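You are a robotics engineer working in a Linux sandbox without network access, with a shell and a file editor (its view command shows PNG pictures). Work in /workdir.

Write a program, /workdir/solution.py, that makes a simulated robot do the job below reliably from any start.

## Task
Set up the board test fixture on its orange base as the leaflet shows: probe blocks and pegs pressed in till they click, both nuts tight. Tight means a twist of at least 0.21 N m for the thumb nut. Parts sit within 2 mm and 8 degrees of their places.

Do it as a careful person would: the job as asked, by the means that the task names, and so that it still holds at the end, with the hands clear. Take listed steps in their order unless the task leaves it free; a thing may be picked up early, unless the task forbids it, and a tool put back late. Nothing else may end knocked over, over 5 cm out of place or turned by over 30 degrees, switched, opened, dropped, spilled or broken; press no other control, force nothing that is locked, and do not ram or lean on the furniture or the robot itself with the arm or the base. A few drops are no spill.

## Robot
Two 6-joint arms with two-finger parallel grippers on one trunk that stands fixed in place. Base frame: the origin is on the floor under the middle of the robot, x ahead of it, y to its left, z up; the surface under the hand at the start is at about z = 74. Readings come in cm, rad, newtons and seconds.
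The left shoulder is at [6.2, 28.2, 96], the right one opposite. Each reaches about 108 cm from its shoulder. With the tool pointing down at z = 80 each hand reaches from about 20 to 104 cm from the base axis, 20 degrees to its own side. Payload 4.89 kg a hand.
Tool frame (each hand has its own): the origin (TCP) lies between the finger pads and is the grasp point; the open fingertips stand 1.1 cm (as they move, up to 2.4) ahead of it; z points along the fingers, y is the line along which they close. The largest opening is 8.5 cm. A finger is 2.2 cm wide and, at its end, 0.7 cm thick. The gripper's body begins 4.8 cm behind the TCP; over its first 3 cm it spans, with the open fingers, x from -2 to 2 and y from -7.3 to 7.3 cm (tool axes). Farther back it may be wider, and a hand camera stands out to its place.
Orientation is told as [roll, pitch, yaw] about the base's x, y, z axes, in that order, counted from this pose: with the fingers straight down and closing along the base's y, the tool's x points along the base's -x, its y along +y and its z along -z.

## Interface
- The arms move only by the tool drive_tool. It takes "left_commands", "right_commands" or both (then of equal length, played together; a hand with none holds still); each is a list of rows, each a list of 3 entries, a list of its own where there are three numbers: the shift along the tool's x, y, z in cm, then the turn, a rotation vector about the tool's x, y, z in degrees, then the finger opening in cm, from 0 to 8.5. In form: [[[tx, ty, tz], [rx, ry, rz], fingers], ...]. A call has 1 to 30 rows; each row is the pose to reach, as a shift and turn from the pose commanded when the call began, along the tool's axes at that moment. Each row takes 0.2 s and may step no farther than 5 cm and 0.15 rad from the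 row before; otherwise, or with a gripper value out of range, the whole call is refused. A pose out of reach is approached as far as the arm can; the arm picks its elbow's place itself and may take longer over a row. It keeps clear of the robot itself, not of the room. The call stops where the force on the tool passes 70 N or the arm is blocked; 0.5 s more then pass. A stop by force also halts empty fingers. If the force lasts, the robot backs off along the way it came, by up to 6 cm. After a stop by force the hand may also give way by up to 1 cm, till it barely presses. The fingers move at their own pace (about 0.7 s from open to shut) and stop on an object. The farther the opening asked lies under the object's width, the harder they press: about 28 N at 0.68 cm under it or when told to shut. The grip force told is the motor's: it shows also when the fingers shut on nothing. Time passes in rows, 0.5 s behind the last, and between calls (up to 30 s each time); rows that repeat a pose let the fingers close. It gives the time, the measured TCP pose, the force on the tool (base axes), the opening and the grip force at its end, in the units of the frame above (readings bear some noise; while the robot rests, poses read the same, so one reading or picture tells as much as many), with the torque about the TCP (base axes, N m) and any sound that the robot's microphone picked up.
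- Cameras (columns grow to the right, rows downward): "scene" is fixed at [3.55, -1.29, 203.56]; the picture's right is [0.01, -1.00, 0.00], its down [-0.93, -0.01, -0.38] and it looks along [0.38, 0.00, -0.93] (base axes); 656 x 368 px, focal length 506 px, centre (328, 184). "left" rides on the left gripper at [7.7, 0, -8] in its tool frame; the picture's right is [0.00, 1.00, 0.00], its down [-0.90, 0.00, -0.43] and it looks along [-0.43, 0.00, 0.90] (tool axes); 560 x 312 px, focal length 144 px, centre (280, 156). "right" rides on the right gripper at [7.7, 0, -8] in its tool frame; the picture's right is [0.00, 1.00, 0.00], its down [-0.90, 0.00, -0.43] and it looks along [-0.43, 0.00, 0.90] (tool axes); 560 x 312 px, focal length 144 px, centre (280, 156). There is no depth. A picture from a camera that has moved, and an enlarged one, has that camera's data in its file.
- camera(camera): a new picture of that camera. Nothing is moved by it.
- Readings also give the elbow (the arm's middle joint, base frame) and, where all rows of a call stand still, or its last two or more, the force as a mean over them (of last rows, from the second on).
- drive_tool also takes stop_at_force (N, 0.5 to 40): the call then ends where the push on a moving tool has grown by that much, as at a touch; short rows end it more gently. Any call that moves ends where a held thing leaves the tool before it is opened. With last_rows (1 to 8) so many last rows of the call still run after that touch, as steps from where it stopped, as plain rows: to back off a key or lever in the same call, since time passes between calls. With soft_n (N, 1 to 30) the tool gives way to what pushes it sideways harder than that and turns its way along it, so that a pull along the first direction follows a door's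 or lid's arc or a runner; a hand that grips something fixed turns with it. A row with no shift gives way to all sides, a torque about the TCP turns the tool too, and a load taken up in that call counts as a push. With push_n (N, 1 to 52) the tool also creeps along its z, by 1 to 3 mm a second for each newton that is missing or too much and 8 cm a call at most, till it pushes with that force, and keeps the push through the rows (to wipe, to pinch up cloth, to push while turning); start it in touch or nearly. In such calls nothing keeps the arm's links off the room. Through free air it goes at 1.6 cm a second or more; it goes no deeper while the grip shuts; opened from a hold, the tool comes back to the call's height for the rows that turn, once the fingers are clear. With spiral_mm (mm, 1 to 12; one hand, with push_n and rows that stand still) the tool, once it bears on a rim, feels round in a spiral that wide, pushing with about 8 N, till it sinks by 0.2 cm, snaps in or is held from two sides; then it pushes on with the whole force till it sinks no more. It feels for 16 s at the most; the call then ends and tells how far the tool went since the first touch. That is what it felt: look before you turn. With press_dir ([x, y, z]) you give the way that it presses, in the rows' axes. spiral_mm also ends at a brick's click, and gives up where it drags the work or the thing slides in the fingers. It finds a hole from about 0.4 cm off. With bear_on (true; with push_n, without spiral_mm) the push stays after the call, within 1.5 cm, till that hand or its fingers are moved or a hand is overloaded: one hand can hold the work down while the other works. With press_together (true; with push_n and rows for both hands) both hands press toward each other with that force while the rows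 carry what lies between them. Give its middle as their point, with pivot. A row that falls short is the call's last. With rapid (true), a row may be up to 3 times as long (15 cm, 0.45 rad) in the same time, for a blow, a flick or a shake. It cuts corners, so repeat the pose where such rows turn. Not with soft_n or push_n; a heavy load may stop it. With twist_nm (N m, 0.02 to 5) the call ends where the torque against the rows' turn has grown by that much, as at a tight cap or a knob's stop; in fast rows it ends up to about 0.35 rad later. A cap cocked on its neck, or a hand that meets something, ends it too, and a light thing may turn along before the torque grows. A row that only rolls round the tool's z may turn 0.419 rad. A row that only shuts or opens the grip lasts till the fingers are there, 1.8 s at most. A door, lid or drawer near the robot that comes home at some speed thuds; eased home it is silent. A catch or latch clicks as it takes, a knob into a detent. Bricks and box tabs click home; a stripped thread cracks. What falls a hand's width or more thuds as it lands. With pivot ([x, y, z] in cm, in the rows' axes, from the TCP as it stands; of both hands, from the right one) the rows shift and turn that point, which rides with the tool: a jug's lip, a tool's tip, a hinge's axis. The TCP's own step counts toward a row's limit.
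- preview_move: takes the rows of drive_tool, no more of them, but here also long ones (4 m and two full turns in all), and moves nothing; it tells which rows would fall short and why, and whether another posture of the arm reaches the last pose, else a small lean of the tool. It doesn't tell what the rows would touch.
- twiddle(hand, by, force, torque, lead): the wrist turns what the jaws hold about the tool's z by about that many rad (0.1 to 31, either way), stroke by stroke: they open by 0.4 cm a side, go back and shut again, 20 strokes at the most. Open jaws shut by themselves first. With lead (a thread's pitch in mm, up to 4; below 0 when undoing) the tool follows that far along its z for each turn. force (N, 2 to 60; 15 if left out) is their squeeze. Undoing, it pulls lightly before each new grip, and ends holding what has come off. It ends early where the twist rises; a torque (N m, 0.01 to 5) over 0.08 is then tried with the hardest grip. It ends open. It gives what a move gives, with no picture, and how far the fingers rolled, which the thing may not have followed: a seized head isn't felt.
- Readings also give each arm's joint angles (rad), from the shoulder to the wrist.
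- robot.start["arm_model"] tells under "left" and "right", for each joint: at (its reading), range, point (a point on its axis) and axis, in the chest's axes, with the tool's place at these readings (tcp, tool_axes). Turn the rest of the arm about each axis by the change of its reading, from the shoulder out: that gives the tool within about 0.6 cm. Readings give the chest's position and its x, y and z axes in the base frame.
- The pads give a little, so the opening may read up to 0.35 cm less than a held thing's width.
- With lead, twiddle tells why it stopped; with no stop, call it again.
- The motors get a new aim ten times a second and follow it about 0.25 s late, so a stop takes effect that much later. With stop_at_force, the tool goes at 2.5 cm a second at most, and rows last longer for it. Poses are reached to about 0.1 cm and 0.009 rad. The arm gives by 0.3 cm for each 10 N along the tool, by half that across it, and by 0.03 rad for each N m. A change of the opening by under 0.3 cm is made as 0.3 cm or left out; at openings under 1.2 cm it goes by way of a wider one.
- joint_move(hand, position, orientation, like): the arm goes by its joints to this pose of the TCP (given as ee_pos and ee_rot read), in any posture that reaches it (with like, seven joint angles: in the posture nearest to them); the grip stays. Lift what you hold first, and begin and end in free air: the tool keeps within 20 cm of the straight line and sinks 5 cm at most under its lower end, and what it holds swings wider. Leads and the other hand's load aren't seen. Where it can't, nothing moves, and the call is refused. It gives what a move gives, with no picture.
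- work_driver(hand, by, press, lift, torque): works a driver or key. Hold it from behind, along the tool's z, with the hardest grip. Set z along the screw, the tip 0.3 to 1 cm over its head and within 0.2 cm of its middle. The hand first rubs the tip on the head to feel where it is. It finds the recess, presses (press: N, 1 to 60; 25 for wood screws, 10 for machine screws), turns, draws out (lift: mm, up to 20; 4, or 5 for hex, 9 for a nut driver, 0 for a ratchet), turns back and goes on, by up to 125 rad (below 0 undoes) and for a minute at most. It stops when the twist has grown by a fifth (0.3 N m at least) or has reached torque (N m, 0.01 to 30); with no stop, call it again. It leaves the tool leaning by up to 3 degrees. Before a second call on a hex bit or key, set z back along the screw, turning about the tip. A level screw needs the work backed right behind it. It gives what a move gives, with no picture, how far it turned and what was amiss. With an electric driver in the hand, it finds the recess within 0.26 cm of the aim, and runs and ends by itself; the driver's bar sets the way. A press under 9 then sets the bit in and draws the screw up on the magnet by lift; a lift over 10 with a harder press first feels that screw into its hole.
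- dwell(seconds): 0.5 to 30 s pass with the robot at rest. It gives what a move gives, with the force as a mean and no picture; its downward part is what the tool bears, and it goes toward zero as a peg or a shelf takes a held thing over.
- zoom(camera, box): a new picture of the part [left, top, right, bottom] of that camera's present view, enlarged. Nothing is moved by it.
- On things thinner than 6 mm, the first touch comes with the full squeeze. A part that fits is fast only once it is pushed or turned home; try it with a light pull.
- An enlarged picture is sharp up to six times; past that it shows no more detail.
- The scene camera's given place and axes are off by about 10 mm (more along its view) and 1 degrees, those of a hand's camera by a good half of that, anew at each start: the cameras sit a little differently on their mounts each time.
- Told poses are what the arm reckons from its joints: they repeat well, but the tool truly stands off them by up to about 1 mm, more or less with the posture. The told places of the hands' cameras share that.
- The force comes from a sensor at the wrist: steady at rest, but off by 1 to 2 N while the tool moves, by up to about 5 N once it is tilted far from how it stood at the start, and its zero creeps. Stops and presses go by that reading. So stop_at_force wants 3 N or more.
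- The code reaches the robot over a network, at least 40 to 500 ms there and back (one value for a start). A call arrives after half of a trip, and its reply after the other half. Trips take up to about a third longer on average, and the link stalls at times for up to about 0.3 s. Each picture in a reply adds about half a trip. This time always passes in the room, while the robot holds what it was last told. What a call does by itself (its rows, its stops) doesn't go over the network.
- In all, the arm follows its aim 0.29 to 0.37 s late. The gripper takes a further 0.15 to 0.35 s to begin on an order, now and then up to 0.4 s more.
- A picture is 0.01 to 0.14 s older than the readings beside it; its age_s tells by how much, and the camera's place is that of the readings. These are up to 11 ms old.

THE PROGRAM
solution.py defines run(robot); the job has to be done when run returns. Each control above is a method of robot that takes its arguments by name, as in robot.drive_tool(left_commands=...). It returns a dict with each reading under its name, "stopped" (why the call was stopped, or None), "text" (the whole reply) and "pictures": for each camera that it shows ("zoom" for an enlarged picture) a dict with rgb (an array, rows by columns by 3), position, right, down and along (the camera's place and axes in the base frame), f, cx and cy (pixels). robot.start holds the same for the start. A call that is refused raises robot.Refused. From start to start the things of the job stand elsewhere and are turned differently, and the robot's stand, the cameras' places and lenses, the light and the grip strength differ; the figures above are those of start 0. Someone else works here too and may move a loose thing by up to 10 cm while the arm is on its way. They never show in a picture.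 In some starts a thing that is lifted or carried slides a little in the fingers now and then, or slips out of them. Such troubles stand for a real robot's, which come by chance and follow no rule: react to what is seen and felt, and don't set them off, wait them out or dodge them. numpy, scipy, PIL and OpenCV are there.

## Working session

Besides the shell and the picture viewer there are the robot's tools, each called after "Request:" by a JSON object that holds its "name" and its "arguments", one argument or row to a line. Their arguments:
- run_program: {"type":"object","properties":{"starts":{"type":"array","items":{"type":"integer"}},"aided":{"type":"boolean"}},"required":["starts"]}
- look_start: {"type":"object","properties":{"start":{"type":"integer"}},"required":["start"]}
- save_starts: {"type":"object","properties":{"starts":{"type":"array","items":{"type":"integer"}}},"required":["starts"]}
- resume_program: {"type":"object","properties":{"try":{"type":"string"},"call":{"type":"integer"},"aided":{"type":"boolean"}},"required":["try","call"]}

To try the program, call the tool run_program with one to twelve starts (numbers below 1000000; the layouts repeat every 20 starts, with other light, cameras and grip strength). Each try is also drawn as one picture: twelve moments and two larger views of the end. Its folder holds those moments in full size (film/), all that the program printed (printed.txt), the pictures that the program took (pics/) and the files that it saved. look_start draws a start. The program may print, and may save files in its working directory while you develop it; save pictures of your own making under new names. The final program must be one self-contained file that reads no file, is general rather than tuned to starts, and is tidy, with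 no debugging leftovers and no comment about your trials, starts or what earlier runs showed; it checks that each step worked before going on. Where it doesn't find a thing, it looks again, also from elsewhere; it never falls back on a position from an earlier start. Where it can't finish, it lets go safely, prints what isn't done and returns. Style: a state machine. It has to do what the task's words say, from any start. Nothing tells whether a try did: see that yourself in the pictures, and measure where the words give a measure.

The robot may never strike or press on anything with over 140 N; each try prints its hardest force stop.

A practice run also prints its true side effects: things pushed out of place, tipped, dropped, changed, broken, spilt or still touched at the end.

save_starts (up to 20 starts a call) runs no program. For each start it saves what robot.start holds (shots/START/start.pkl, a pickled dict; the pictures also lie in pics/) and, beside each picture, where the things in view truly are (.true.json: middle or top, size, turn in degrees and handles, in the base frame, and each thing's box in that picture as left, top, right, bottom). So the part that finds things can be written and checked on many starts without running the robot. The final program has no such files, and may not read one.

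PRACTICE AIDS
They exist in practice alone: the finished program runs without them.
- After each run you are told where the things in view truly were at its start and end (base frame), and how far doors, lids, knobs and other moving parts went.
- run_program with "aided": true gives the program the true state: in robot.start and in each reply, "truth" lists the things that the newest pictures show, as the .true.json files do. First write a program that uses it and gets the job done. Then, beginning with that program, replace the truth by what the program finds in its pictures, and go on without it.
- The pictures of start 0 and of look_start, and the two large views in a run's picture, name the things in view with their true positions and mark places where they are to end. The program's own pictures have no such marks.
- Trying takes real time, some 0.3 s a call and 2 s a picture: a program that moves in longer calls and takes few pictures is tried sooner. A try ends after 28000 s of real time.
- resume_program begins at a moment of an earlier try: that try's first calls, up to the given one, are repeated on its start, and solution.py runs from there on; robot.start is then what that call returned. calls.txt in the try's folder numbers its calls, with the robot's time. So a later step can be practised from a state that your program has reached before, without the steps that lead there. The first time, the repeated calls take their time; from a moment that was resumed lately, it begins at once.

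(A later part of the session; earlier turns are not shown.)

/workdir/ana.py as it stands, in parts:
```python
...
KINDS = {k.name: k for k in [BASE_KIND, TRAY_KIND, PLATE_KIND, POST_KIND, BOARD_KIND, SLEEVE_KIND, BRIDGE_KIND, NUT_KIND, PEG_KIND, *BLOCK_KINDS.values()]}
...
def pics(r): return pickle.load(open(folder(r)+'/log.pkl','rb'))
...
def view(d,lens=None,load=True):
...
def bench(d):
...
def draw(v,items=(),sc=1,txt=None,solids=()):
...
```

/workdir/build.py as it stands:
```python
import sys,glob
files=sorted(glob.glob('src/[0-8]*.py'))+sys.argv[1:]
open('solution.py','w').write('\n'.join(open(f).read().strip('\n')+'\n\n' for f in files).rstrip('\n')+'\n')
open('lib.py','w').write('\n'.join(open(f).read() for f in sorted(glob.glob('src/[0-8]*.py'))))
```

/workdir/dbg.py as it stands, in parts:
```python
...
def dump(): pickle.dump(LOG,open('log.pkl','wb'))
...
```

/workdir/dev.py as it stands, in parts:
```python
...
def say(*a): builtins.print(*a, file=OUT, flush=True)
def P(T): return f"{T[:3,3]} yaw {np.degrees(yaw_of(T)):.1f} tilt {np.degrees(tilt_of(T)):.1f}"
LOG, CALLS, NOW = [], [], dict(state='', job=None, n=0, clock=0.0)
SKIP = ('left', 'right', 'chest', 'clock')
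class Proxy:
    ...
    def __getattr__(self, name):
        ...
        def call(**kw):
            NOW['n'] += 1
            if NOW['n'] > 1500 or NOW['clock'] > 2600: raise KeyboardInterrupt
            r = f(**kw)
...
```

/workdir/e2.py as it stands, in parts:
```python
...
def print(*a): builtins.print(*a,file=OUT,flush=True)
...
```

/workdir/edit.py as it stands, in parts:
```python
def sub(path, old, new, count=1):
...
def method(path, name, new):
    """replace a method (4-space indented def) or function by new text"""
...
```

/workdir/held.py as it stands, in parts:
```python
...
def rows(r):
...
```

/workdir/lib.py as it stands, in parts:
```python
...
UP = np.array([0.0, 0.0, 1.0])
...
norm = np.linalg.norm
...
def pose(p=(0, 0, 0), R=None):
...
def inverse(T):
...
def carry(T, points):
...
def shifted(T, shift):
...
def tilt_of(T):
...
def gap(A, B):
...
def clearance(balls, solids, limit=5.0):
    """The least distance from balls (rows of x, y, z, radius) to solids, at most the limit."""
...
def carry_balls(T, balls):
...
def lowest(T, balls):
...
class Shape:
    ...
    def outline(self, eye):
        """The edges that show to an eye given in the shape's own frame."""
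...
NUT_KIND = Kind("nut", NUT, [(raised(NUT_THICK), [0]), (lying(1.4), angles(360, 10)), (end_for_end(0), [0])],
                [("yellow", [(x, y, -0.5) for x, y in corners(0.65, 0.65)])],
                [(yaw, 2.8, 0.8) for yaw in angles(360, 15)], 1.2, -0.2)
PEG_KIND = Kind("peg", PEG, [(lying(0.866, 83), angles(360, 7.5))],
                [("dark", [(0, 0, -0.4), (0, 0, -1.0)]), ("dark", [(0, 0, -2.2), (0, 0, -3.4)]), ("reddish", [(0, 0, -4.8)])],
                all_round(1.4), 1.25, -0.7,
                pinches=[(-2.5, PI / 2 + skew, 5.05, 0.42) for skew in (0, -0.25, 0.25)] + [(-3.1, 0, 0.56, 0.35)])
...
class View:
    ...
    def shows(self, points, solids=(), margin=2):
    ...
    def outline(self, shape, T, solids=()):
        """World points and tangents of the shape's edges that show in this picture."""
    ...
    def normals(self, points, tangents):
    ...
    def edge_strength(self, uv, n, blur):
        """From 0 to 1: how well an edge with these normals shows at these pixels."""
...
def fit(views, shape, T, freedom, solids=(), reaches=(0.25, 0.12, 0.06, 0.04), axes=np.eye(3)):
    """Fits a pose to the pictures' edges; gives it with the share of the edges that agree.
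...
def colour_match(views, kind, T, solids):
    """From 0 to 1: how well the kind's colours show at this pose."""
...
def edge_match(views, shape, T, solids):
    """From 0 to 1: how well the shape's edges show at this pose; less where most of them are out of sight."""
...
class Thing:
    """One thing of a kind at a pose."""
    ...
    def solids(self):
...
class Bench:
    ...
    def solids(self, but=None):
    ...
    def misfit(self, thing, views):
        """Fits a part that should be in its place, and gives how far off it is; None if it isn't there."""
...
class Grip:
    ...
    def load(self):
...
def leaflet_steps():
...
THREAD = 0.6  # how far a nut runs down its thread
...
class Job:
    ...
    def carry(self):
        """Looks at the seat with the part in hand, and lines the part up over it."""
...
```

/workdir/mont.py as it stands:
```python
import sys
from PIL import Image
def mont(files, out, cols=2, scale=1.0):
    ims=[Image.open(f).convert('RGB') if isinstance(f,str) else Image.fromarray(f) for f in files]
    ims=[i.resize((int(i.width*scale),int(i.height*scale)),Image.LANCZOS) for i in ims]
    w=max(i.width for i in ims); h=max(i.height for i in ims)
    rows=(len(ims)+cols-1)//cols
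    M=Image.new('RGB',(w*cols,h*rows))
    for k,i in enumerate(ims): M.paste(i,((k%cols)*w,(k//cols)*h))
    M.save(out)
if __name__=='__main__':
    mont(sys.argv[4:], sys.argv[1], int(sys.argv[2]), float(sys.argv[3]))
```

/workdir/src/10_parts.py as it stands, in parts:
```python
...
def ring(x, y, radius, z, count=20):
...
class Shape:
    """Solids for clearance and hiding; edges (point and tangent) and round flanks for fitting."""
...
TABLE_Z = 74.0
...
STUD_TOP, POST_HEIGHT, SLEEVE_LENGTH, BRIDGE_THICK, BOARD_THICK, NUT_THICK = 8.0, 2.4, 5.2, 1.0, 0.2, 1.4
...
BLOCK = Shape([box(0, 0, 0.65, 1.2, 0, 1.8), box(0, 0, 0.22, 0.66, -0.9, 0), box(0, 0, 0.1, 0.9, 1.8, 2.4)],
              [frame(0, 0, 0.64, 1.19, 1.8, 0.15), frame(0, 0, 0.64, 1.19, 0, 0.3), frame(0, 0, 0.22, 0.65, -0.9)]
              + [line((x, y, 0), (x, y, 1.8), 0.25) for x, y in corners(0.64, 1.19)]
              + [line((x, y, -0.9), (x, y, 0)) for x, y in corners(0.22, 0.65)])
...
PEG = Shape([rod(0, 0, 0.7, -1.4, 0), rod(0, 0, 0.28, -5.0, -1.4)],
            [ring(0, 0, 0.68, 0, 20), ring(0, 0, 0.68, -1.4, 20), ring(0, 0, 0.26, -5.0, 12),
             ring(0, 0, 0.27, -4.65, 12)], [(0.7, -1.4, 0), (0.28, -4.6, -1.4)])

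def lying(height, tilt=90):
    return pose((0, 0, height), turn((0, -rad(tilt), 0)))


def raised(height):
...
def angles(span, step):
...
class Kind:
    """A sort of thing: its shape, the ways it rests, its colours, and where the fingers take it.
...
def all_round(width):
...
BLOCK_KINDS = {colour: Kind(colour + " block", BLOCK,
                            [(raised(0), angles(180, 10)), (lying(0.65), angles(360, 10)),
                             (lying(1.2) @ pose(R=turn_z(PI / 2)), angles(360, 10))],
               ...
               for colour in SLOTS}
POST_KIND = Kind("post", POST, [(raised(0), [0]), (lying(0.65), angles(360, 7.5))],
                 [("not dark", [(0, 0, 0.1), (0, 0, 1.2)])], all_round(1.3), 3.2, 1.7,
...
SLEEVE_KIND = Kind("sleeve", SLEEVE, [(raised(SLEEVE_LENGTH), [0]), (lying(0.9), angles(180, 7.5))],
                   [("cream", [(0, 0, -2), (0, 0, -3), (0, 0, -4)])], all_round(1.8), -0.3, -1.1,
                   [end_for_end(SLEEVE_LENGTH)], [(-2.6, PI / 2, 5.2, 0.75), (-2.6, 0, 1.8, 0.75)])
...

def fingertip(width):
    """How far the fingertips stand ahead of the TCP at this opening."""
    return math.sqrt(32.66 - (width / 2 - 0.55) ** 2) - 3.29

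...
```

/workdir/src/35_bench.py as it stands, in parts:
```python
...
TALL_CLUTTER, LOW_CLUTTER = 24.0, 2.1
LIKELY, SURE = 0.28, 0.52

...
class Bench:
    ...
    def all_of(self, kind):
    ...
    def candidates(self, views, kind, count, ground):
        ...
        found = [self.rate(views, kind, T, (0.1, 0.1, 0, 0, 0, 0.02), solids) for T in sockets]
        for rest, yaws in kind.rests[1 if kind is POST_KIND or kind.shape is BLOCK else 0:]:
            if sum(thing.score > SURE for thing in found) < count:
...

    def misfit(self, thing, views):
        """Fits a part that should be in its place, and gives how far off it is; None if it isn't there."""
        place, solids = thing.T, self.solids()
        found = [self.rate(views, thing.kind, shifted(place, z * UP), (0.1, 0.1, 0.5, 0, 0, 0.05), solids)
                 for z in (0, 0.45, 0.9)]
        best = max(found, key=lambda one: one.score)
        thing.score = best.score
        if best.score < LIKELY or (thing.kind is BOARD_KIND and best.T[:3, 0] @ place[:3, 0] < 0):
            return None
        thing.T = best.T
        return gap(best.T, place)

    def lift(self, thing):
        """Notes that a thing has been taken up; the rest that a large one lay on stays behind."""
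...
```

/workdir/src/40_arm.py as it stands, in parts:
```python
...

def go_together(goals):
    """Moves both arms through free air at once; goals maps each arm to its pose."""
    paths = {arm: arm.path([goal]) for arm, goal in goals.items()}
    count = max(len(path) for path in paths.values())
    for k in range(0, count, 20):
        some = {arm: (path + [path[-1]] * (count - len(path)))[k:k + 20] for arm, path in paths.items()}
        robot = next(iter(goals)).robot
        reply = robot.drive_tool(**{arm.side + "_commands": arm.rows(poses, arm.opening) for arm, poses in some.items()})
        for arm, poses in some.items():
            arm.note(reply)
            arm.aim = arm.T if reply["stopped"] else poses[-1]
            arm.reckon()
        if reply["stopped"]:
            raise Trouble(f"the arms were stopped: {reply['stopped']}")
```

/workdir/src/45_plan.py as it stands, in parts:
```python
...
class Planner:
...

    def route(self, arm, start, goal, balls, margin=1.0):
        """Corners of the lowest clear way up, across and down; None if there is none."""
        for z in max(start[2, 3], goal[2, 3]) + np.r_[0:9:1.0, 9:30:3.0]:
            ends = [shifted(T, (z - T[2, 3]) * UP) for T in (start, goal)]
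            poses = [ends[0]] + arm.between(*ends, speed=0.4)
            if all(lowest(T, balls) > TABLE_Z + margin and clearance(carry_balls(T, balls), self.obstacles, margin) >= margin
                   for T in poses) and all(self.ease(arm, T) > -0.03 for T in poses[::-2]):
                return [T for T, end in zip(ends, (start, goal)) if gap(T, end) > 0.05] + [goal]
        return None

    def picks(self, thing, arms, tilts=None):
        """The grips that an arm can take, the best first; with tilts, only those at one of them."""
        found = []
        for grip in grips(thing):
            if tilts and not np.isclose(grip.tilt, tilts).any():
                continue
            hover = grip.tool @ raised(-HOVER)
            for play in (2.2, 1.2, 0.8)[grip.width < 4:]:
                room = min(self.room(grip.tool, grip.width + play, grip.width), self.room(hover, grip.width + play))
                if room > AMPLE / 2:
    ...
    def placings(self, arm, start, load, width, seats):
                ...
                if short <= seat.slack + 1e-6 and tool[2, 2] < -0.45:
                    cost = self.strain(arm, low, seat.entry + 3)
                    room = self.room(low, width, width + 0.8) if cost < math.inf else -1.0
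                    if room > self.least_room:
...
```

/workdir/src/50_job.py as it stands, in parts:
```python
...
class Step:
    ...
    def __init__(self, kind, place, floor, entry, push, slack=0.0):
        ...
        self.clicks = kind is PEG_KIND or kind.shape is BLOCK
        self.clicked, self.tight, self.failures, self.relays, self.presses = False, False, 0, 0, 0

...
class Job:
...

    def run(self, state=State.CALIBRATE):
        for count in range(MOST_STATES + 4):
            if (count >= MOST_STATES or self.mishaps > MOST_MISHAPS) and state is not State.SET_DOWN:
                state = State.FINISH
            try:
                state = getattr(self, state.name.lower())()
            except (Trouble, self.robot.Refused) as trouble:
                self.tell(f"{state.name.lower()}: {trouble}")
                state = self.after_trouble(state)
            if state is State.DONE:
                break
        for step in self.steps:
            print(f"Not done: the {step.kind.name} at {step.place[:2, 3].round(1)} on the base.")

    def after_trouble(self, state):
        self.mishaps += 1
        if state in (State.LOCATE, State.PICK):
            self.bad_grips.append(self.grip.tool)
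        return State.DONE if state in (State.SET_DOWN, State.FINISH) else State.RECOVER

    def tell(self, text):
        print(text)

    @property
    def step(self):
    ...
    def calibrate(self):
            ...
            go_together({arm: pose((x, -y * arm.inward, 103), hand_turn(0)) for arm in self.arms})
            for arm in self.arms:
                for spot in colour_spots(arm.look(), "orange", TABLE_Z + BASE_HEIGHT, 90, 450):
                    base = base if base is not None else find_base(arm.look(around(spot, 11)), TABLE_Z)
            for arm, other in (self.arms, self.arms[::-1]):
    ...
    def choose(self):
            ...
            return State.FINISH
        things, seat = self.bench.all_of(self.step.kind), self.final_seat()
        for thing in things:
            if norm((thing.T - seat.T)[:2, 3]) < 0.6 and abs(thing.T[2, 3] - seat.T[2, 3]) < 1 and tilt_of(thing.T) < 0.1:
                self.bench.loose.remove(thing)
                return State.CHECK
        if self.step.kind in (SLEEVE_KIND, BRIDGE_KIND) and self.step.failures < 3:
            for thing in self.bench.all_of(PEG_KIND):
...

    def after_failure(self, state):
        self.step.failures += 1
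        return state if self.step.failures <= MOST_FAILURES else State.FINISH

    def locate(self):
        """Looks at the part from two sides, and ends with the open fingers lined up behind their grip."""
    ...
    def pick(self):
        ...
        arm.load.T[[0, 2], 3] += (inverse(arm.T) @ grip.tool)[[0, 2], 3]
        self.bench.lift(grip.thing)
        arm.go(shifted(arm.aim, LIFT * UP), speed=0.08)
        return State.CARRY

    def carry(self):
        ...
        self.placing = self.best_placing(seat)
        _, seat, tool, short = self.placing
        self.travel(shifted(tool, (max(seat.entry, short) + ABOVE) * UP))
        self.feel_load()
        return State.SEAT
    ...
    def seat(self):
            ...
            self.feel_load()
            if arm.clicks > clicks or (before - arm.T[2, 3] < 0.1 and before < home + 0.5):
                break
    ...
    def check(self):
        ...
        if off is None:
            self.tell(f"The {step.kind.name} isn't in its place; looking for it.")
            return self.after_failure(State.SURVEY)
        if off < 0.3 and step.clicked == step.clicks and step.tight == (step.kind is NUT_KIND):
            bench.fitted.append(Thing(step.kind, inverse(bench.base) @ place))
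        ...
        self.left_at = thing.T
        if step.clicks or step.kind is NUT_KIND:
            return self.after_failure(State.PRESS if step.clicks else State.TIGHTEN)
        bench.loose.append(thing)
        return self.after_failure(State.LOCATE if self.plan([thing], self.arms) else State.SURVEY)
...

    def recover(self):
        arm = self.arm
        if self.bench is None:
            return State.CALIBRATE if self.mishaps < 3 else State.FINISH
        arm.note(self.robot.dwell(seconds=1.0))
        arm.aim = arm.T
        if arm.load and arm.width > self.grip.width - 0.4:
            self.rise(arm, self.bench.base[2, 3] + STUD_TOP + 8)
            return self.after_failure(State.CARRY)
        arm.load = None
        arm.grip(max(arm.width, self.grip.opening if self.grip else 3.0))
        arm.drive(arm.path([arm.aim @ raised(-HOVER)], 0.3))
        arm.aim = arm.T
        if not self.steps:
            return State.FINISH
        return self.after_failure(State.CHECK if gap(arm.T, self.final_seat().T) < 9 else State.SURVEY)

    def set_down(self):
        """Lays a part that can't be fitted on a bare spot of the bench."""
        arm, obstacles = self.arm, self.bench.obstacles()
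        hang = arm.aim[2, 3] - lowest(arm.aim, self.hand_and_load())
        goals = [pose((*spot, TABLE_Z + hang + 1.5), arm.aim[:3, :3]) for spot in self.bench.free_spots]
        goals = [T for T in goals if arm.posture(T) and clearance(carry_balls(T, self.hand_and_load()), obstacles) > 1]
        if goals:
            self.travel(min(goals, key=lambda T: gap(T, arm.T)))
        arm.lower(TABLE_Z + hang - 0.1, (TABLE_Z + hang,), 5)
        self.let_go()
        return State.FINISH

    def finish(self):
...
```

```bash
cd /workdir && cat > t54.py <<'E'
from held import *
for r in sys.argv[1:]:
    last=None; n0=0
    for n,st,name,e,tilt,mt,yaw,my in rows(r):
        if st=='pick' or last is None or last[0]!=name or n>n0+6: last=(name,e,tilt-mt if tilt<100 else 180-tilt-mt); n0=n; continue
        n0=n
        dt=(tilt-mt if tilt<100 else 180-tilt-mt)
        if st=='carry' and (norm(e-last[1])>0.17 or abs(dt-last[2])>2.5):
            print(r,n,st,name,last[1],'->',e,'tilt',round(last[2]),'->',round(dt)); last=(name,e,dt)
E
python t54.py 20_2 20_3 20_4 20_6 20_11 19_0 22_21 22_22 22_25 22_27 22_28 22_29 22_30 22_32 22_33 22_36 22_38 22_39 2>&1 | head -40
```

```text
20_2 59 carry red block [-0.06 -0.06  0.09] -> [-0.13  0.02  0.03] tilt -5 -> 5
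20_2 78 carry yellow block [-0.12  0.01  0.05] -> [-0.08  0.03  0.09] tilt -5 -> 5
20_2 99 carry blue block [-0.19 -0.01  0.11] -> [-0.17 -0.03  0.08] tilt -5 -> 5
20_3 58 carry red block [-0.14  0.05 -0.05] -> [-0.13  0.04  0.26] tilt 1 -> 0
20_3 135 carry post [-0.12  0.07  0.15] -> [-0.18  0.08  0.17] tilt -4 -> 4
20_3 155 carry post [-0.19  0.03  0.27] -> [-0.15  0.06  0.27] tilt -4 -> 4
20_3 177 carry post [-0.14  0.01  0.18] -> [-0.12  0.05  0.19] tilt -1 -> 2
20_3 195 carry post [-0.14  0.02  0.17] -> [-0.12  0.03  0.11] tilt -4 -> 4
20_4 60 carry red block [ 0.04 -0.06 -0.05] -> [-0.01  0.02  0.21] tilt 0 -> 1
20_4 179 carry post [ 0.05 -0.01 -0.04] -> [ 0.09 -0.05  0.14] tilt 0 -> 0
20_6 217 carry board [ 0.01 -0.04  0.04] -> [-0.19  0.    0.04] tilt 0 -> 1
20_6 353 carry peg [ 0.03 -0.   -0.17] -> [0.11 0.08 0.01] tilt 0 -> 1
20_6 378 carry peg [-0.06  0.03 -0.14] -> [ 0.09  0.08 -0.03] tilt 0 -> 1
22_21 415 carry peg [-0.19 -0.07 -0.05] -> [-0.16 -0.02 -0.24] tilt 0 -> 1
22_22 78 carry yellow block [-0.09 -0.03 -0.02] -> [-0.05 -0.03  0.27] tilt 0 -> 0
22_22 159 carry post [-0.04  0.04  0.11] -> [-0.01  0.04  0.13] tilt -1 -> 2
22_22 178 carry post [-0.03  0.    0.19] -> [-0.05  0.01  0.19] tilt -2 -> 2
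22_25 98 carry blue block [-0.05 -0.01  0.01] -> [ 0.03 -0.03  0.23] tilt 0 -> 1
22_25 214 carry board [-0.   -0.02 -0.  ] -> [-0.12 -0.    0.39] tilt 0 -> 2
22_25 560 carry peg [ 0.01 -0.1  -0.02] -> [-0.15  0.   -0.01] tilt 1 -> 1
22_27 58 carry red block [ 0.05 -0.04 -0.04] -> [ 0.02 -0.02  0.33] tilt 0 -> 0
22_27 120 carry green block [-0.03 -0.01  0.05] -> [-0.02 -0.05  0.09] tilt -1 -> 2
22_28 184 carry post [-0.09 -0.04  0.22] -> [-0.08 -0.02  0.23] tilt -2 -> 2
22_28 205 carry post [-0.13 -0.03  0.28] -> [-0.07  0.04  0.34] tilt -2 -> 2
22_29 422 carry peg [-0.18 -0.08  0.04] -> [-0.19  0.    0.2 ] tilt -1 -> 1
22_30 121 carry green block [-0.08  0.03  0.09] -> [-0.09  0.04  0.05] tilt -1 -> 2
22_30 143 carry post [-0.07 -0.08  0.19] -> [-0.08 -0.05  0.17] tilt -1 -> 2
22_32 58 carry red block [-0.01  0.02 -0.06] -> [-0.08  0.02  0.12] tilt 0 -> 0
22_33 157 carry post [-0.03 -0.    0.17] -> [-0.09 -0.02  0.17] tilt -3 -> 3
```

```bash
cd /workdir && cat > t55.py <<'E'
# collects check pictures: (pic record, kind name, place) for positives and negatives
from ana import *
out=[]
for s in (21,22,25,27,28,29,30,32,33,36,38):
    L=pics(f'22_{s}'); steps=leaflet_steps()
    for d in L:
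        if d['name']!='check': continue
        k=len(d['fitted'])
        if k>=18: continue
        for j,lab in ((k,1),(k+1,0)):
            if j>=18 or steps[j].kind.shape is not steps[k].kind.shape: continue
            st=steps[j]; T=d['base']@st.place
            if st.kind is PEG_KIND:
                bT=[T_ for n,T_ in d['fitted'] if n=='bridge'][0]; T=d['base']@bT@shifted(st.place,-bT[2,3]*UP)
            if st.kind is NUT_KIND: T=shifted(T,-THREAD*UP)
            dd=dict(d)
            if not lab: dd['fitted']=d['fitted']+[(steps[k].kind.name,shifted(steps[k].place,-THREAD*UP*(st.kind is NUT_KIND)))]
            out.append((s,dd,st.kind.name,T,lab))
    # pictures of the empty seat, from the carry
    for d in L:
        if d['name']=='carry' and len(d['fitted'])<18:
            st=steps[len(d['fitted'])]; T=d['base']@st.place
            if st.kind is NUT_KIND: T=shifted(T,-THREAD*UP)
            out.append((s,d,st.kind.name,T,-1))
pickle.dump(out,open('data/checks.pkl','wb')); print(len(out))
E
python t55.py; cat > t56.py <<'E'
from ana import *
D=pickle.load(open('data/checks.pkl','rb')); R=collections.defaultdict(list)
for s,d,name,T,lab in D:
    b=bench(d); th=Thing(KINDS[name],T); v=view(d)
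    if not v.shows(th.middle)[0] and lab<1: continue
    off=b.misfit(th,[v]); R[name.split()[-1],lab].append((round(th.score,2),off and round(off,2)))
for k in sorted(R):
    sc=sorted(x[0] for x in R[k]); offs=sorted(x[1] for x in R[k] if x[1] is not None)
    print(k,len(sc),'scores',sc[:6] if k[1]==1 else sc[-6:],'med',np.median(sc),'offs',offs[-6:] if k[1]==1 else offs[:4])
E
OMP_NUM_THREADS=1 python t56.py
```

```text
548
('block', -1) 44 scores [0.26, 0.26, 0.26, 0.3, 0.32, 0.35] med 0.19 offs [0.5, 0.51, 0.58]
('block', 0) 34 scores [0.21, 0.22, 0.24, 0.24, 0.27, 0.35] med 0.155 offs [0.32]
('block', 1) 46 scores [0.42, 0.54, 0.58, 0.59, 0.61, 0.61] med 0.735 offs [0.14, 0.15, 0.18, 0.19, 0.22, 0.25]
('board', -1) 11 scores [0.03, 0.03, 0.03, 0.03, 0.03, 0.04] med 0.03 offs []
('board', 1) 12 scores [0.55, 0.55, 0.57, 0.69, 0.69, 0.7] med 0.705 offs [0.09, 0.09, 0.11, 0.11, 0.19, 0.21]
('bridge', -1) 11 scores [0.05, 0.05, 0.06, 0.08, 0.09, 0.17] med 0.05 offs []
('bridge', 1) 11 scores [0.71, 0.71, 0.73, 0.77, 0.77, 0.81] med 0.81 offs [0.1, 0.11, 0.11, 0.12, 0.12, 0.18]
('nut', -1) 11 scores [0.0, 0.0, 0.0, 0.0, 0.0, 0.01] med 0.0 offs []
('nut', 1) 25 scores [0.64, 0.66, 0.66, 0.67, 0.68, 0.68] med 0.71 offs [0.15, 0.16, 0.2, 0.2, 0.23, 0.25]
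('peg', -1) 43 scores [0.17, 0.18, 0.19, 0.23, 0.31, 0.46] med 0.08 offs [0.09, 0.27]
('peg', 0) 21 scores [0.09, 0.1, 0.1, 0.1, 0.11, 0.14] med 0.05 offs []
('peg', 1) 53 scores [0.22, 0.22, 0.26, 0.27, 0.31, 0.31] med 0.39 offs [0.23, 0.25, 0.29, 0.92, 0.93, 0.98]
('post', -1) 44 scores [0.21, 0.25, 0.26, 0.28, 0.29, 0.41] med 0.065 offs [0.16, 0.63, 0.67]
('post', 0) 22 scores [0.1, 0.16, 0.19, 0.19, 0.2, 0.22] med 0.06 offs []
('post', 1) 44 scores [0.69, 0.7, 0.71, 0.71, 0.71, 0.72] med 0.76 offs [0.13, 0.14, 0.15, 0.15, 0.16, 0.18]
('sleeve', -1) 17 scores [0.09, 0.09, 0.09, 0.09, 0.11, 0.12] med 0.08 offs []
('sleeve', 1) 25 scores [0.32, 0.34, 0.34, 0.34, 0.34, 0.34] med 0.38 offs [0.16, 0.18, 0.2, 0.2, 0.23, 0.26]
```

```bash
cd /workdir && cat > t57.py <<'E'
from ana import *
D=pickle.load(open('data/checks.pkl','rb')); ims=[]
for nm in ('sleeve','peg'):
  for s,d,name,T,lab in [x for x in D if x[2]==nm and x[4]==1][::5][:6]:
    b=bench(d); th=Thing(KINDS[name],T); v=view(d); sol=b.solids(); sh=th.kind.shape
    T2,share=fit([v],sh,T,(0.1,0.1,0.5,0,0,0.05),sol,reaches=(0.3,0.2,0.1))
    p,t=v.outline(sh,T2,sol)
    print(s,name,'share %.2f edge %.2f col %.2f'%(share,edge_match([v],sh,T2,sol),colour_match([v],th.kind,T2,sol)),len(p),len(sh.outline(carry(inverse(T2),v.eye))), 'raw %.2f'%v.edge_strength(*v.normals(p,t),1.0).mean())
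    ims.append(draw(v,[(sh,T2)],1,solids=sol))
mont(ims,'v/a.png',3,0.9)
E
OMP_NUM_THREADS=1 python t57.py
```

```text
21 sleeve share 0.93 edge 0.65 col 0.50 98 111 raw 0.65
25 sleeve share 0.89 edge 0.68 col 0.50 102 112 raw 0.68
28 sleeve share 0.82 edge 0.60 col 0.50 103 112 raw 0.60
30 sleeve share 0.86 edge 0.55 col 0.50 99 111 raw 0.55
33 sleeve share 0.84 edge 0.72 col 0.50 99 111 raw 0.72
21 peg share 0.76 edge 0.48 col 0.67 37 78 raw 0.77
21 peg share 0.31 edge 0.24 col 0.67 45 81 raw 0.28
22 peg share 0.85 edge 0.40 col 0.67 34 79 raw 0.78
25 peg share 0.78 edge 0.40 col 0.67 32 76 raw 0.80
27 peg share 0.82 edge 0.44 col 0.64 34 78 raw 0.83
28 peg share 0.76 edge 0.51 col 0.50 41 79 raw 0.69
```

View /workdir/v/a.png

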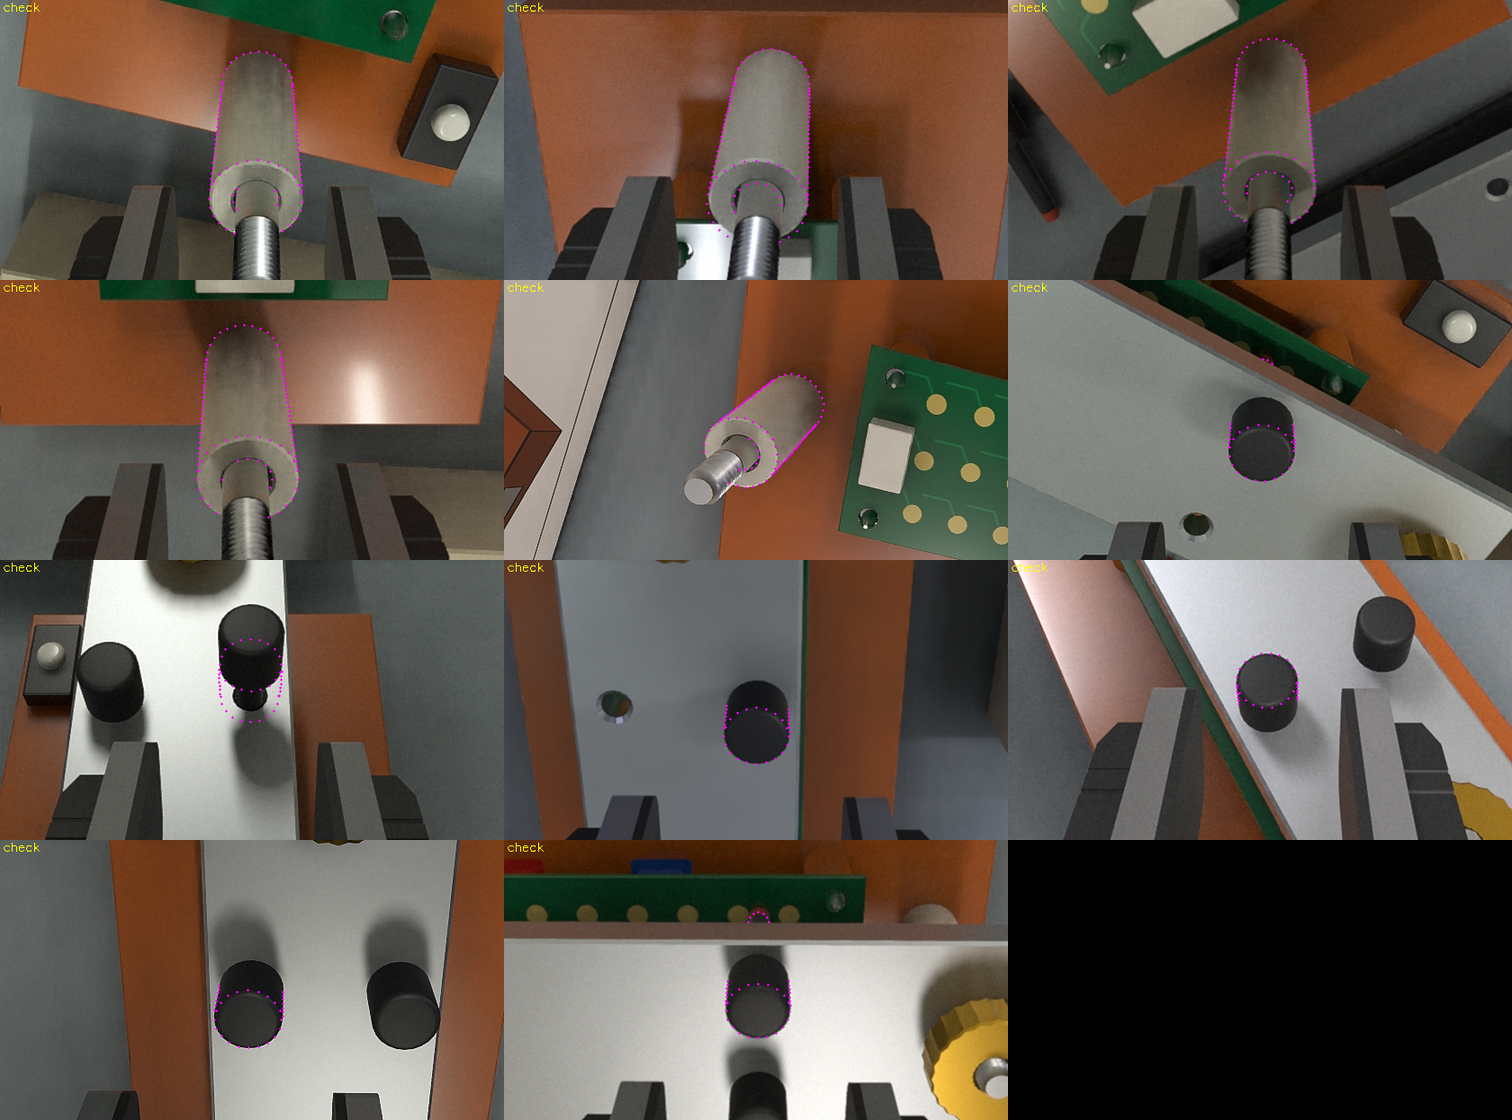

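```bash
cd /workdir && cat edit.py && cat > p60.py <<'E'
from edit import *
P,B,A,L,J='src/10_parts.py','src/35_bench.py','src/40_arm.py','src/45_plan.py','src/50_job.py'
sub(P,'''

def lying(height''','''PEG_HEAD = Shape(PEG.solids[:1], [ring(0, 0, 0.68, -0.05, 28), ring(0, 0, 0.69, -1.25, 28)], PEG.flanks[:1])


def lying(height''')
sub(P,'[(raised(0), angles(180, 10)), (lying(0.65)','[(raised(0.9), angles(180, 10)), (lying(0.65)')
sub(P,'[(raised(0), [0]), (lying(0.65), angles(360, 7.5))]','[(raised(1.1), [0]), (lying(0.65), angles(360, 7.5))]')
sub(P,'[("cream", [(0, 0, -2), (0, 0, -3), (0, 0, -4)])], all_round(1.8), -0.3, -1.1,',
      '[("cream", [(x, y, z) for x, y in corners(0.35, 0.35) for z in (-2, -3.5)])], all_round(1.8), -0.3, -1.1,')
sub(P,'''

def fingertip(width):''','''SEATED_PEG_KIND = Kind("peg", PEG_HEAD, [], [("dark", [(x, y, -0.6) for x, y in corners(0.33, 0.33)])])


def fingertip(width):''')
sub(B,'for rest, yaws in kind.rests[1 if kind is POST_KIND or kind.shape is BLOCK else 0:]:','for rest, yaws in kind.rests:')
sub(B,'LIKELY, SURE = 0.28, 0.52','LIKELY, PRESENT, SURE = 0.28, 0.4, 0.52')
method(B,'misfit','''    def misfit(self, thing, views):
        """Fits a part that should be in its place, and gives how far off it is; None if it isn't there."""
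        place, solids = thing.T, self.solids()
        kind, heights = (SEATED_PEG_KIND, 6) if thing.kind is PEG_KIND else (thing.kind, 3)
        found = [self.rate(views, kind, shifted(place, 0.45 * k * UP), (0.1, 0.1, 0.5, 0, 0, 0.05), solids)
                 for k in range(heights)]
        best = max(found, key=lambda one: one.score)
        thing.score = best.score
        if best.score < PRESENT or (kind is BOARD_KIND and best.T[:3, 0] @ place[:3, 0] < 0):
            return None
        thing.T = best.T
        return gap(best.T, place)
''')
s=open(A).read(); i=s.index('def go_together(goals):')
s=s[:i]+'''def go_together(goals):
    """Moves both arms through free air at once; goals maps each arm to its pose."""
    robot = next(iter(goals)).robot
    for _ in range(4):
        paths = {arm: arm.path([goal]) for arm, goal in goals.items()}
        count = max(len(path) for path in paths.values())
        some = {arm: (path + [path[-1]] * count)[:min(count, 20)] for arm, path in paths.items()}
        reply = robot.drive_tool(**{arm.side + "_commands": arm.rows(poses, arm.opening) for arm, poses in some.items()})
        for arm, poses in some.items():
            arm.note(reply)
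            arm.aim = arm.T if reply["stopped"] else poses[-1]
            arm.reckon()
        if reply["stopped"]:
            raise Trouble(f"the arms were stopped: {reply['stopped']}")
        if count <= 20:
            break
'''
open(A,'w').write(s)
method(L,'route','''    def route(self, arm, start, goal, balls, margin=1.0):
        """Corners of the lowest clear way up, across and down; None if there is none.

        Failing all else, the way may begin where the arm is cramped, so long as it leads out of there.
        """
        way_out = None
        for z in max(start[2, 3], goal[2, 3]) + np.r_[0:9:1.0, 9:30:3.0]:
            ends = [shifted(T, (z - T[2, 3]) * UP) for T in (start, goal)]
            poses = [ends[0]] + arm.between(*ends, speed=0.4)
            if all(lowest(T, balls) > TABLE_Z + margin and clearance(carry_balls(T, balls), self.obstacles, margin) >= margin
                   for T in poses):
                corners = [T for T, end in zip(ends, (start, goal)) if gap(T, end) > 0.05] + [goal]
                cramped = [self.ease(arm, T) < -0.03 for T in poses[::-2]]
                if not any(cramped):
                    return corners
                if way_out is None and cramped == sorted(cramped) and not cramped[0] and self.ease(arm, start) < 0:
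                    way_out = corners
        return way_out
''')
sub(L,'''                    cost = self.strain(arm, low, seat.entry + 3)
''','''                    cost = max(self.strain(arm, low, seat.entry + 3), self.strain(arm, low @ raised(-HOVER), 3))
''')
E
python p60.py && python build.py && OMP_NUM_THREADS=1 python t56.py
```

```text
def sub(path, old, new, count=1):
    path='/workdir/src/'+path
    s=open(path).read()
    assert old in s, (path, old)
    open(path,'w').write(s.replace(old,new,count))
def method(path, name, new):
    """replace a method (4-space indented def) or function by new text"""
    import re
    path='/workdir/src/'+path
    s=open(path).read()
    m=re.search(r'^( *)def '+name+r'\(', s, re.M); assert m, name
    ind=m.group(1); start=m.start()
    e=re.compile(r'\n(?=\n*(?: {0,%d}[^\s]))'%len(ind)).search(s, m.end())
    end=e.start() if e else len(s)
    while True:
        rest=s[end:].lstrip('\n')
        if s[end:end+2]=='\n\n' or not rest: break
        e=re.compile(r'\n(?=\n*(?: {0,%d}[^\s]))'%len(ind)).search(s, end+1); end=e.start() if e else len(s)
    new=new.strip('\n')
    open(path,'w').write(s[:start]+new+s[end:] if new else s[:start].rstrip('\n')+s[end:])Traceback (most recent call last):
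  File "/workdir/p60.py", line 3, in <module>
    sub(P,'''
    ~~~^^^^^^
    
    
    ...<2 lines>...
    
    
    def lying(height''')
    ^^^^^^^^^^^^^^^^^^^^
  File "/workdir/edit.py", line 3, in sub
    s=open(path).read()
      ~~~~^^^^^^
FileNotFoundError: [Errno 2] No such file or directory: '/workdir/src/src/10_parts.py'
```

```bash
cd /workdir && sed -i "s#path='/workdir/src/'+path#path='/workdir/src/'+path.replace('src/','')#" edit.py && python p60.py && python build.py && OMP_NUM_THREADS=1 python t56.py; git -C /workdir status >/dev/null 2>&1 || echo nogit; which git
```

```text
('block', -1) 44 scores [0.26, 0.26, 0.26, 0.3, 0.32, 0.35] med 0.19 offs []
('block', 0) 34 scores [0.21, 0.22, 0.24, 0.24, 0.27, 0.35] med 0.155 offs []
('block', 1) 46 scores [0.42, 0.54, 0.58, 0.59, 0.61, 0.61] med 0.735 offs [0.14, 0.15, 0.18, 0.19, 0.22, 0.25]
('board', -1) 11 scores [0.03, 0.03, 0.03, 0.03, 0.03, 0.04] med 0.03 offs []
('board', 1) 12 scores [0.55, 0.55, 0.57, 0.69, 0.69, 0.7] med 0.705 offs [0.09, 0.09, 0.11, 0.11, 0.19, 0.21]
('bridge', -1) 11 scores [0.05, 0.05, 0.06, 0.08, 0.09, 0.17] med 0.05 offs []
('bridge', 1) 11 scores [0.71, 0.71, 0.73, 0.77, 0.77, 0.81] med 0.81 offs [0.1, 0.11, 0.11, 0.12, 0.12, 0.18]
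('nut', -1) 11 scores [0.0, 0.0, 0.0, 0.0, 0.0, 0.01] med 0.0 offs []
('nut', 1) 25 scores [0.64, 0.66, 0.66, 0.67, 0.68, 0.68] med 0.71 offs [0.15, 0.16, 0.2, 0.2, 0.23, 0.25]
('peg', -1) 43 scores [0.09, 0.21, 0.23, 0.4, 0.42, 0.69] med 0.04 offs [0.1, 0.7]
('peg', 0) 21 scores [0.03, 0.04, 0.05, 0.05, 0.05, 0.08] med 0.02 offs []
('peg', 1) 53 scores [0.61, 0.67, 0.69, 0.69, 0.7, 0.72] med 0.77 offs [1.39, 1.42, 1.42, 1.43, 1.46, 1.47]
('post', -1) 44 scores [0.21, 0.25, 0.26, 0.28, 0.29, 0.41] med 0.065 offs [0.16]
('post', 0) 22 scores [0.1, 0.16, 0.19, 0.19, 0.2, 0.22] med 0.06 offs []
('post', 1) 44 scores [0.69, 0.7, 0.71, 0.71, 0.71, 0.72] med 0.76 offs [0.13, 0.14, 0.15, 0.15, 0.16, 0.18]
('sleeve', -1) 17 scores [0.0, 0.0, 0.0, 0.0, 0.01, 0.03] med 0.0 offs []
('sleeve', 1) 25 scores [0.64, 0.64, 0.68, 0.68, 0.69, 0.69] med 0.76 offs [0.16, 0.18, 0.2, 0.2, 0.23, 0.26]
nogitwhich: no git in (/usr/local/sbin:/usr/local/bin:/usr/sbin:/usr/bin:/sbin:/bin)
```

```bash
cd /workdir && cat > p61.py <<'E'
from edit import *
P,B,A,L,J='10_parts.py','35_bench.py','40_arm.py','45_plan.py','50_job.py'
sub(J,'''        self.clicked, self.tight, self.failures, self.relays, self.presses = False, False, 0, 0, 0''',
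'''        self.placed = False  # whether a part may already be in the place
        self.clicked, self.tight, self.failures, self.relays, self.presses = False, False, 0, 0, 0''')
method(J,'run','''    def run(self, state=State.CALIBRATE):
        for count in range(MOST_STATES + 4):
            stuck = self.mishaps > MOST_MISHAPS or any(step.failures > MOST_FAILURES for step in self.steps)
            if (stuck or count >= MOST_STATES) and state is not State.SET_DOWN:
                state = State.FINISH
            try:
                state = getattr(self, state.name.lower())()
            except (Trouble, self.robot.Refused) as trouble:
                self.tell(f"{state.name.lower()}: {trouble}")
                state = self.after_trouble(state)
            if state is State.DONE:
                break
        for step in self.steps:
            print(f"Not done: the {step.kind.name} at {step.place[:2, 3].round(1)} on the base.")
''')
method(J,'after_trouble','''    def after_trouble(self, state):
        self.mishaps += 1
        if state in (State.LOCATE, State.PICK):
            self.bad_grips.append(self.grip.tool)
        return State.DONE if state is State.FINISH else State.RECOVER

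    def after_failure(self, state):
        self.step.failures += 1
        return state
''')
sub(J,'''    def after_failure(self, state):
        self.step.failures += 1
        return state if self.step.failures <= MOST_FAILURES else State.FINISH

''','')
sub(J,'''        for arm in self.arms:
            self.rise(arm, z)
        views = []''','''        if self.surveys:
            self.travel(self.arm.parking)
        for arm in self.arms:
            self.rise(arm, z)
        views = []''')
sub(J,'''        things, seat = self.bench.all_of(self.step.kind), self.final_seat()
        for thing in things:
            if norm((thing.T - seat.T)[:2, 3]) < 0.6 and abs(thing.T[2, 3] - seat.T[2, 3]) < 1 and tilt_of(thing.T) < 0.1:
                self.bench.loose.remove(thing)
                return State.CHECK
''','''        if self.step.placed:
            return State.CHECK
        things = self.bench.all_of(self.step.kind)
''')
sub(J,'''        self.bench.lift(grip.thing)
''','''        self.bench.lift(grip.thing)
        self.step.placed = False
''')
sub(J,'''        _, seat, tool, short = self.placing
        self.travel(shifted(tool, (max''','''        _, seat, tool, short = self.placing
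        self.step.placed = seat.final
        self.travel(shifted(tool, (max''')
sub(J,'(before - arm.T[2, 3] < 0.1 and before < home + 0.5):','(before - arm.T[2, 3] < 0.1 and before < rim - 0.3):')
sub(J,'''            self.tell(f"The {step.kind.name} isn't in its place; looking for it.")
''','''            self.tell(f"The {step.kind.name} isn't in its place; looking for it.")
            step.placed = False
''')
sub(J,'''        if step.clicks or step.kind is NUT_KIND:
            return self.after_failure(State.PRESS if step.clicks else State.TIGHTEN)
''','''        if norm((thing.T - place)[:2, 3]) < 0.3 and (step.kind is NUT_KIND or step.clicks and step.presses < 3):
            return self.after_failure(State.PRESS if step.clicks else State.TIGHTEN)
        step.presses = 0
''')
method(J,'recover','''    def recover(self):
        """Backs off; a part still in the fingers is tried again or laid down, and a lost one is looked for."""
        arm = self.arm
        if self.bench is None:
            return State.CALIBRATE if self.mishaps < 3 else State.FINISH
        arm.note(self.robot.dwell(seconds=1.0))
        arm.aim = arm.T
        if arm.load and arm.width > self.grip.width - 0.4:
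            self.step.placed = False
            self.rise(arm, self.bench.base[2, 3] + STUD_TOP + 8)
            return self.after_failure(State.SET_DOWN if self.step.failures % 2 else State.CARRY)
        arm.load = None
        arm.grip(max(arm.width, self.grip.opening if self.grip else 3.0))
        arm.drive(arm.path([arm.aim @ raised(-HOVER)], 0.3))
        arm.aim = arm.T
        return self.after_failure(State.CHECK if self.step.placed else State.SURVEY)
''')
method(J,'set_down','''    def set_down(self):
        """Lays a part that can't be fitted as it is held on a bare spot of the bench."""
        arm, planner, balls = self.arm, self.planner(finished=True), self.hand_and_load()
        low = TABLE_Z + arm.aim[2, 3] - lowest(arm.aim, balls)
        goals = sorted((pose((*spot, low + 1.5), arm.aim[:3, :3]) for spot in self.bench.free_spots), key=lambda T: gap(T, arm.T))
        routes = (planner.route(arm, arm.aim, T, balls) for T in goals
                  if planner.ease(arm, T) > 0.2 and clearance(carry_balls(T, balls), planner.obstacles) > 3)
        if not arm.drive(arm.path(next(filter(None, routes), [arm.aim]))):
            arm.lower(low - 0.1, (low,), 5)
        self.let_go()
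        return State.SURVEY
''')
E
python p61.py && cat > hook_drop.py <<'E'
import random
MOST_STATES, MOST_MISHAPS = 1200, 200
THREAD = 0.0
NOW['limit'] = (4000, 6000)
rng = random.Random(int(abs(robot.start['left_ee_pos'][0]) * 1000 + robot.start['right_ee_pos'][2] * 77) + SEED) if False else random.Random(os.getcwd() + str(time.time()))
DROP = dict(call=None, done=set(), row=None)
def _tighten(self):
    if self.arm.load: self.let_go()
    self.step.tight = True
    return State.CHECK
Job.tighten = _tighten
_carry, _drive, _rows = Job.carry, Arm.drive, Arm.rows
def _c(self):
    k = len(self.steps)
    if k not in DROP['done'] and self.seat_aim.final and rng.random() < DROP_SHARE.get(self.step.kind.name.split()[-1], 0):
        DROP['call'] = 0 if rng.random() < 0.7 else 1
    if self.seat_aim.final: DROP['done'].add(k)
    try: return _carry(self)
    finally: DROP['call'] = None
def _d(self, poses, opening=None, **o):
    if DROP['call'] is not None and self.load:
        if DROP['call'] == 0:
            DROP['call'] = None
            k = rng.randrange(len(poses) // 4, len(poses))
            poses = (poses + [poses[-1]] * 3)[:k + 3][:30]
            DROP['row'] = min(k, len(poses) - 3)
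            _drive(self, poses); DROP['row'] = None
            say(f"$$ DROP {self.load.kind.name} near {self.T[:3,3]}")
            self.grip(0)
            raise Trouble('dropped on purpose')
        DROP['call'] -= 1
    return _drive(self, poses, opening, **o)
def _r(self, poses, opening):
    rows = _rows(self, poses, opening)
    if DROP['row'] is not None:
        for r in rows[DROP['row']:]: r[2] = min(8.5, self.width + 2.0)
    return rows
Job.carry, Arm.drive, Arm.rows = _c, _d, _r
def _af(self, state):
    self.step.failures += 1
    if self.step.failures > 5 and not self.arm.load and (self.step.clicks or self.step.kind is NUT_KIND):
        say(f"$$ GAVE UP {self.step.kind.name}")
        self.steps.pop(0)
        return State.CHOOSE
    return state
Job.after_failure = _af
E
(echo "DROP_SHARE=dict(block=0.5,post=0.5,board=0.0,sleeve=0.6,bridge=0.0,nut=0.8,peg=0.6)"; cat hook_drop.py) > hook.py
sed -i "s/if NOW\['n'\] > 1500 or NOW\['clock'\] > 2600: raise/if NOW['n'] > NOW['limit'][0] or NOW['clock'] > NOW['limit'][1]: raise/; s/dict(state='', job=None, n=0, clock=0.0)/dict(state='', job=None, n=0, clock=0.0, limit=(1500, 2600))/" dev.py
sed -i 's/^rng = .*/rng = random.Random(os.getcwd() + str(time.time()))/; s/NOW\[.limit.\] = .*/NOW["limit"] = (2000, 2800)/' hook_drop.py hook.py
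python build.py dev.py && python -c "import solution" && ls RESUME STOP 2>/dev/null
```

```text
(no output)
```

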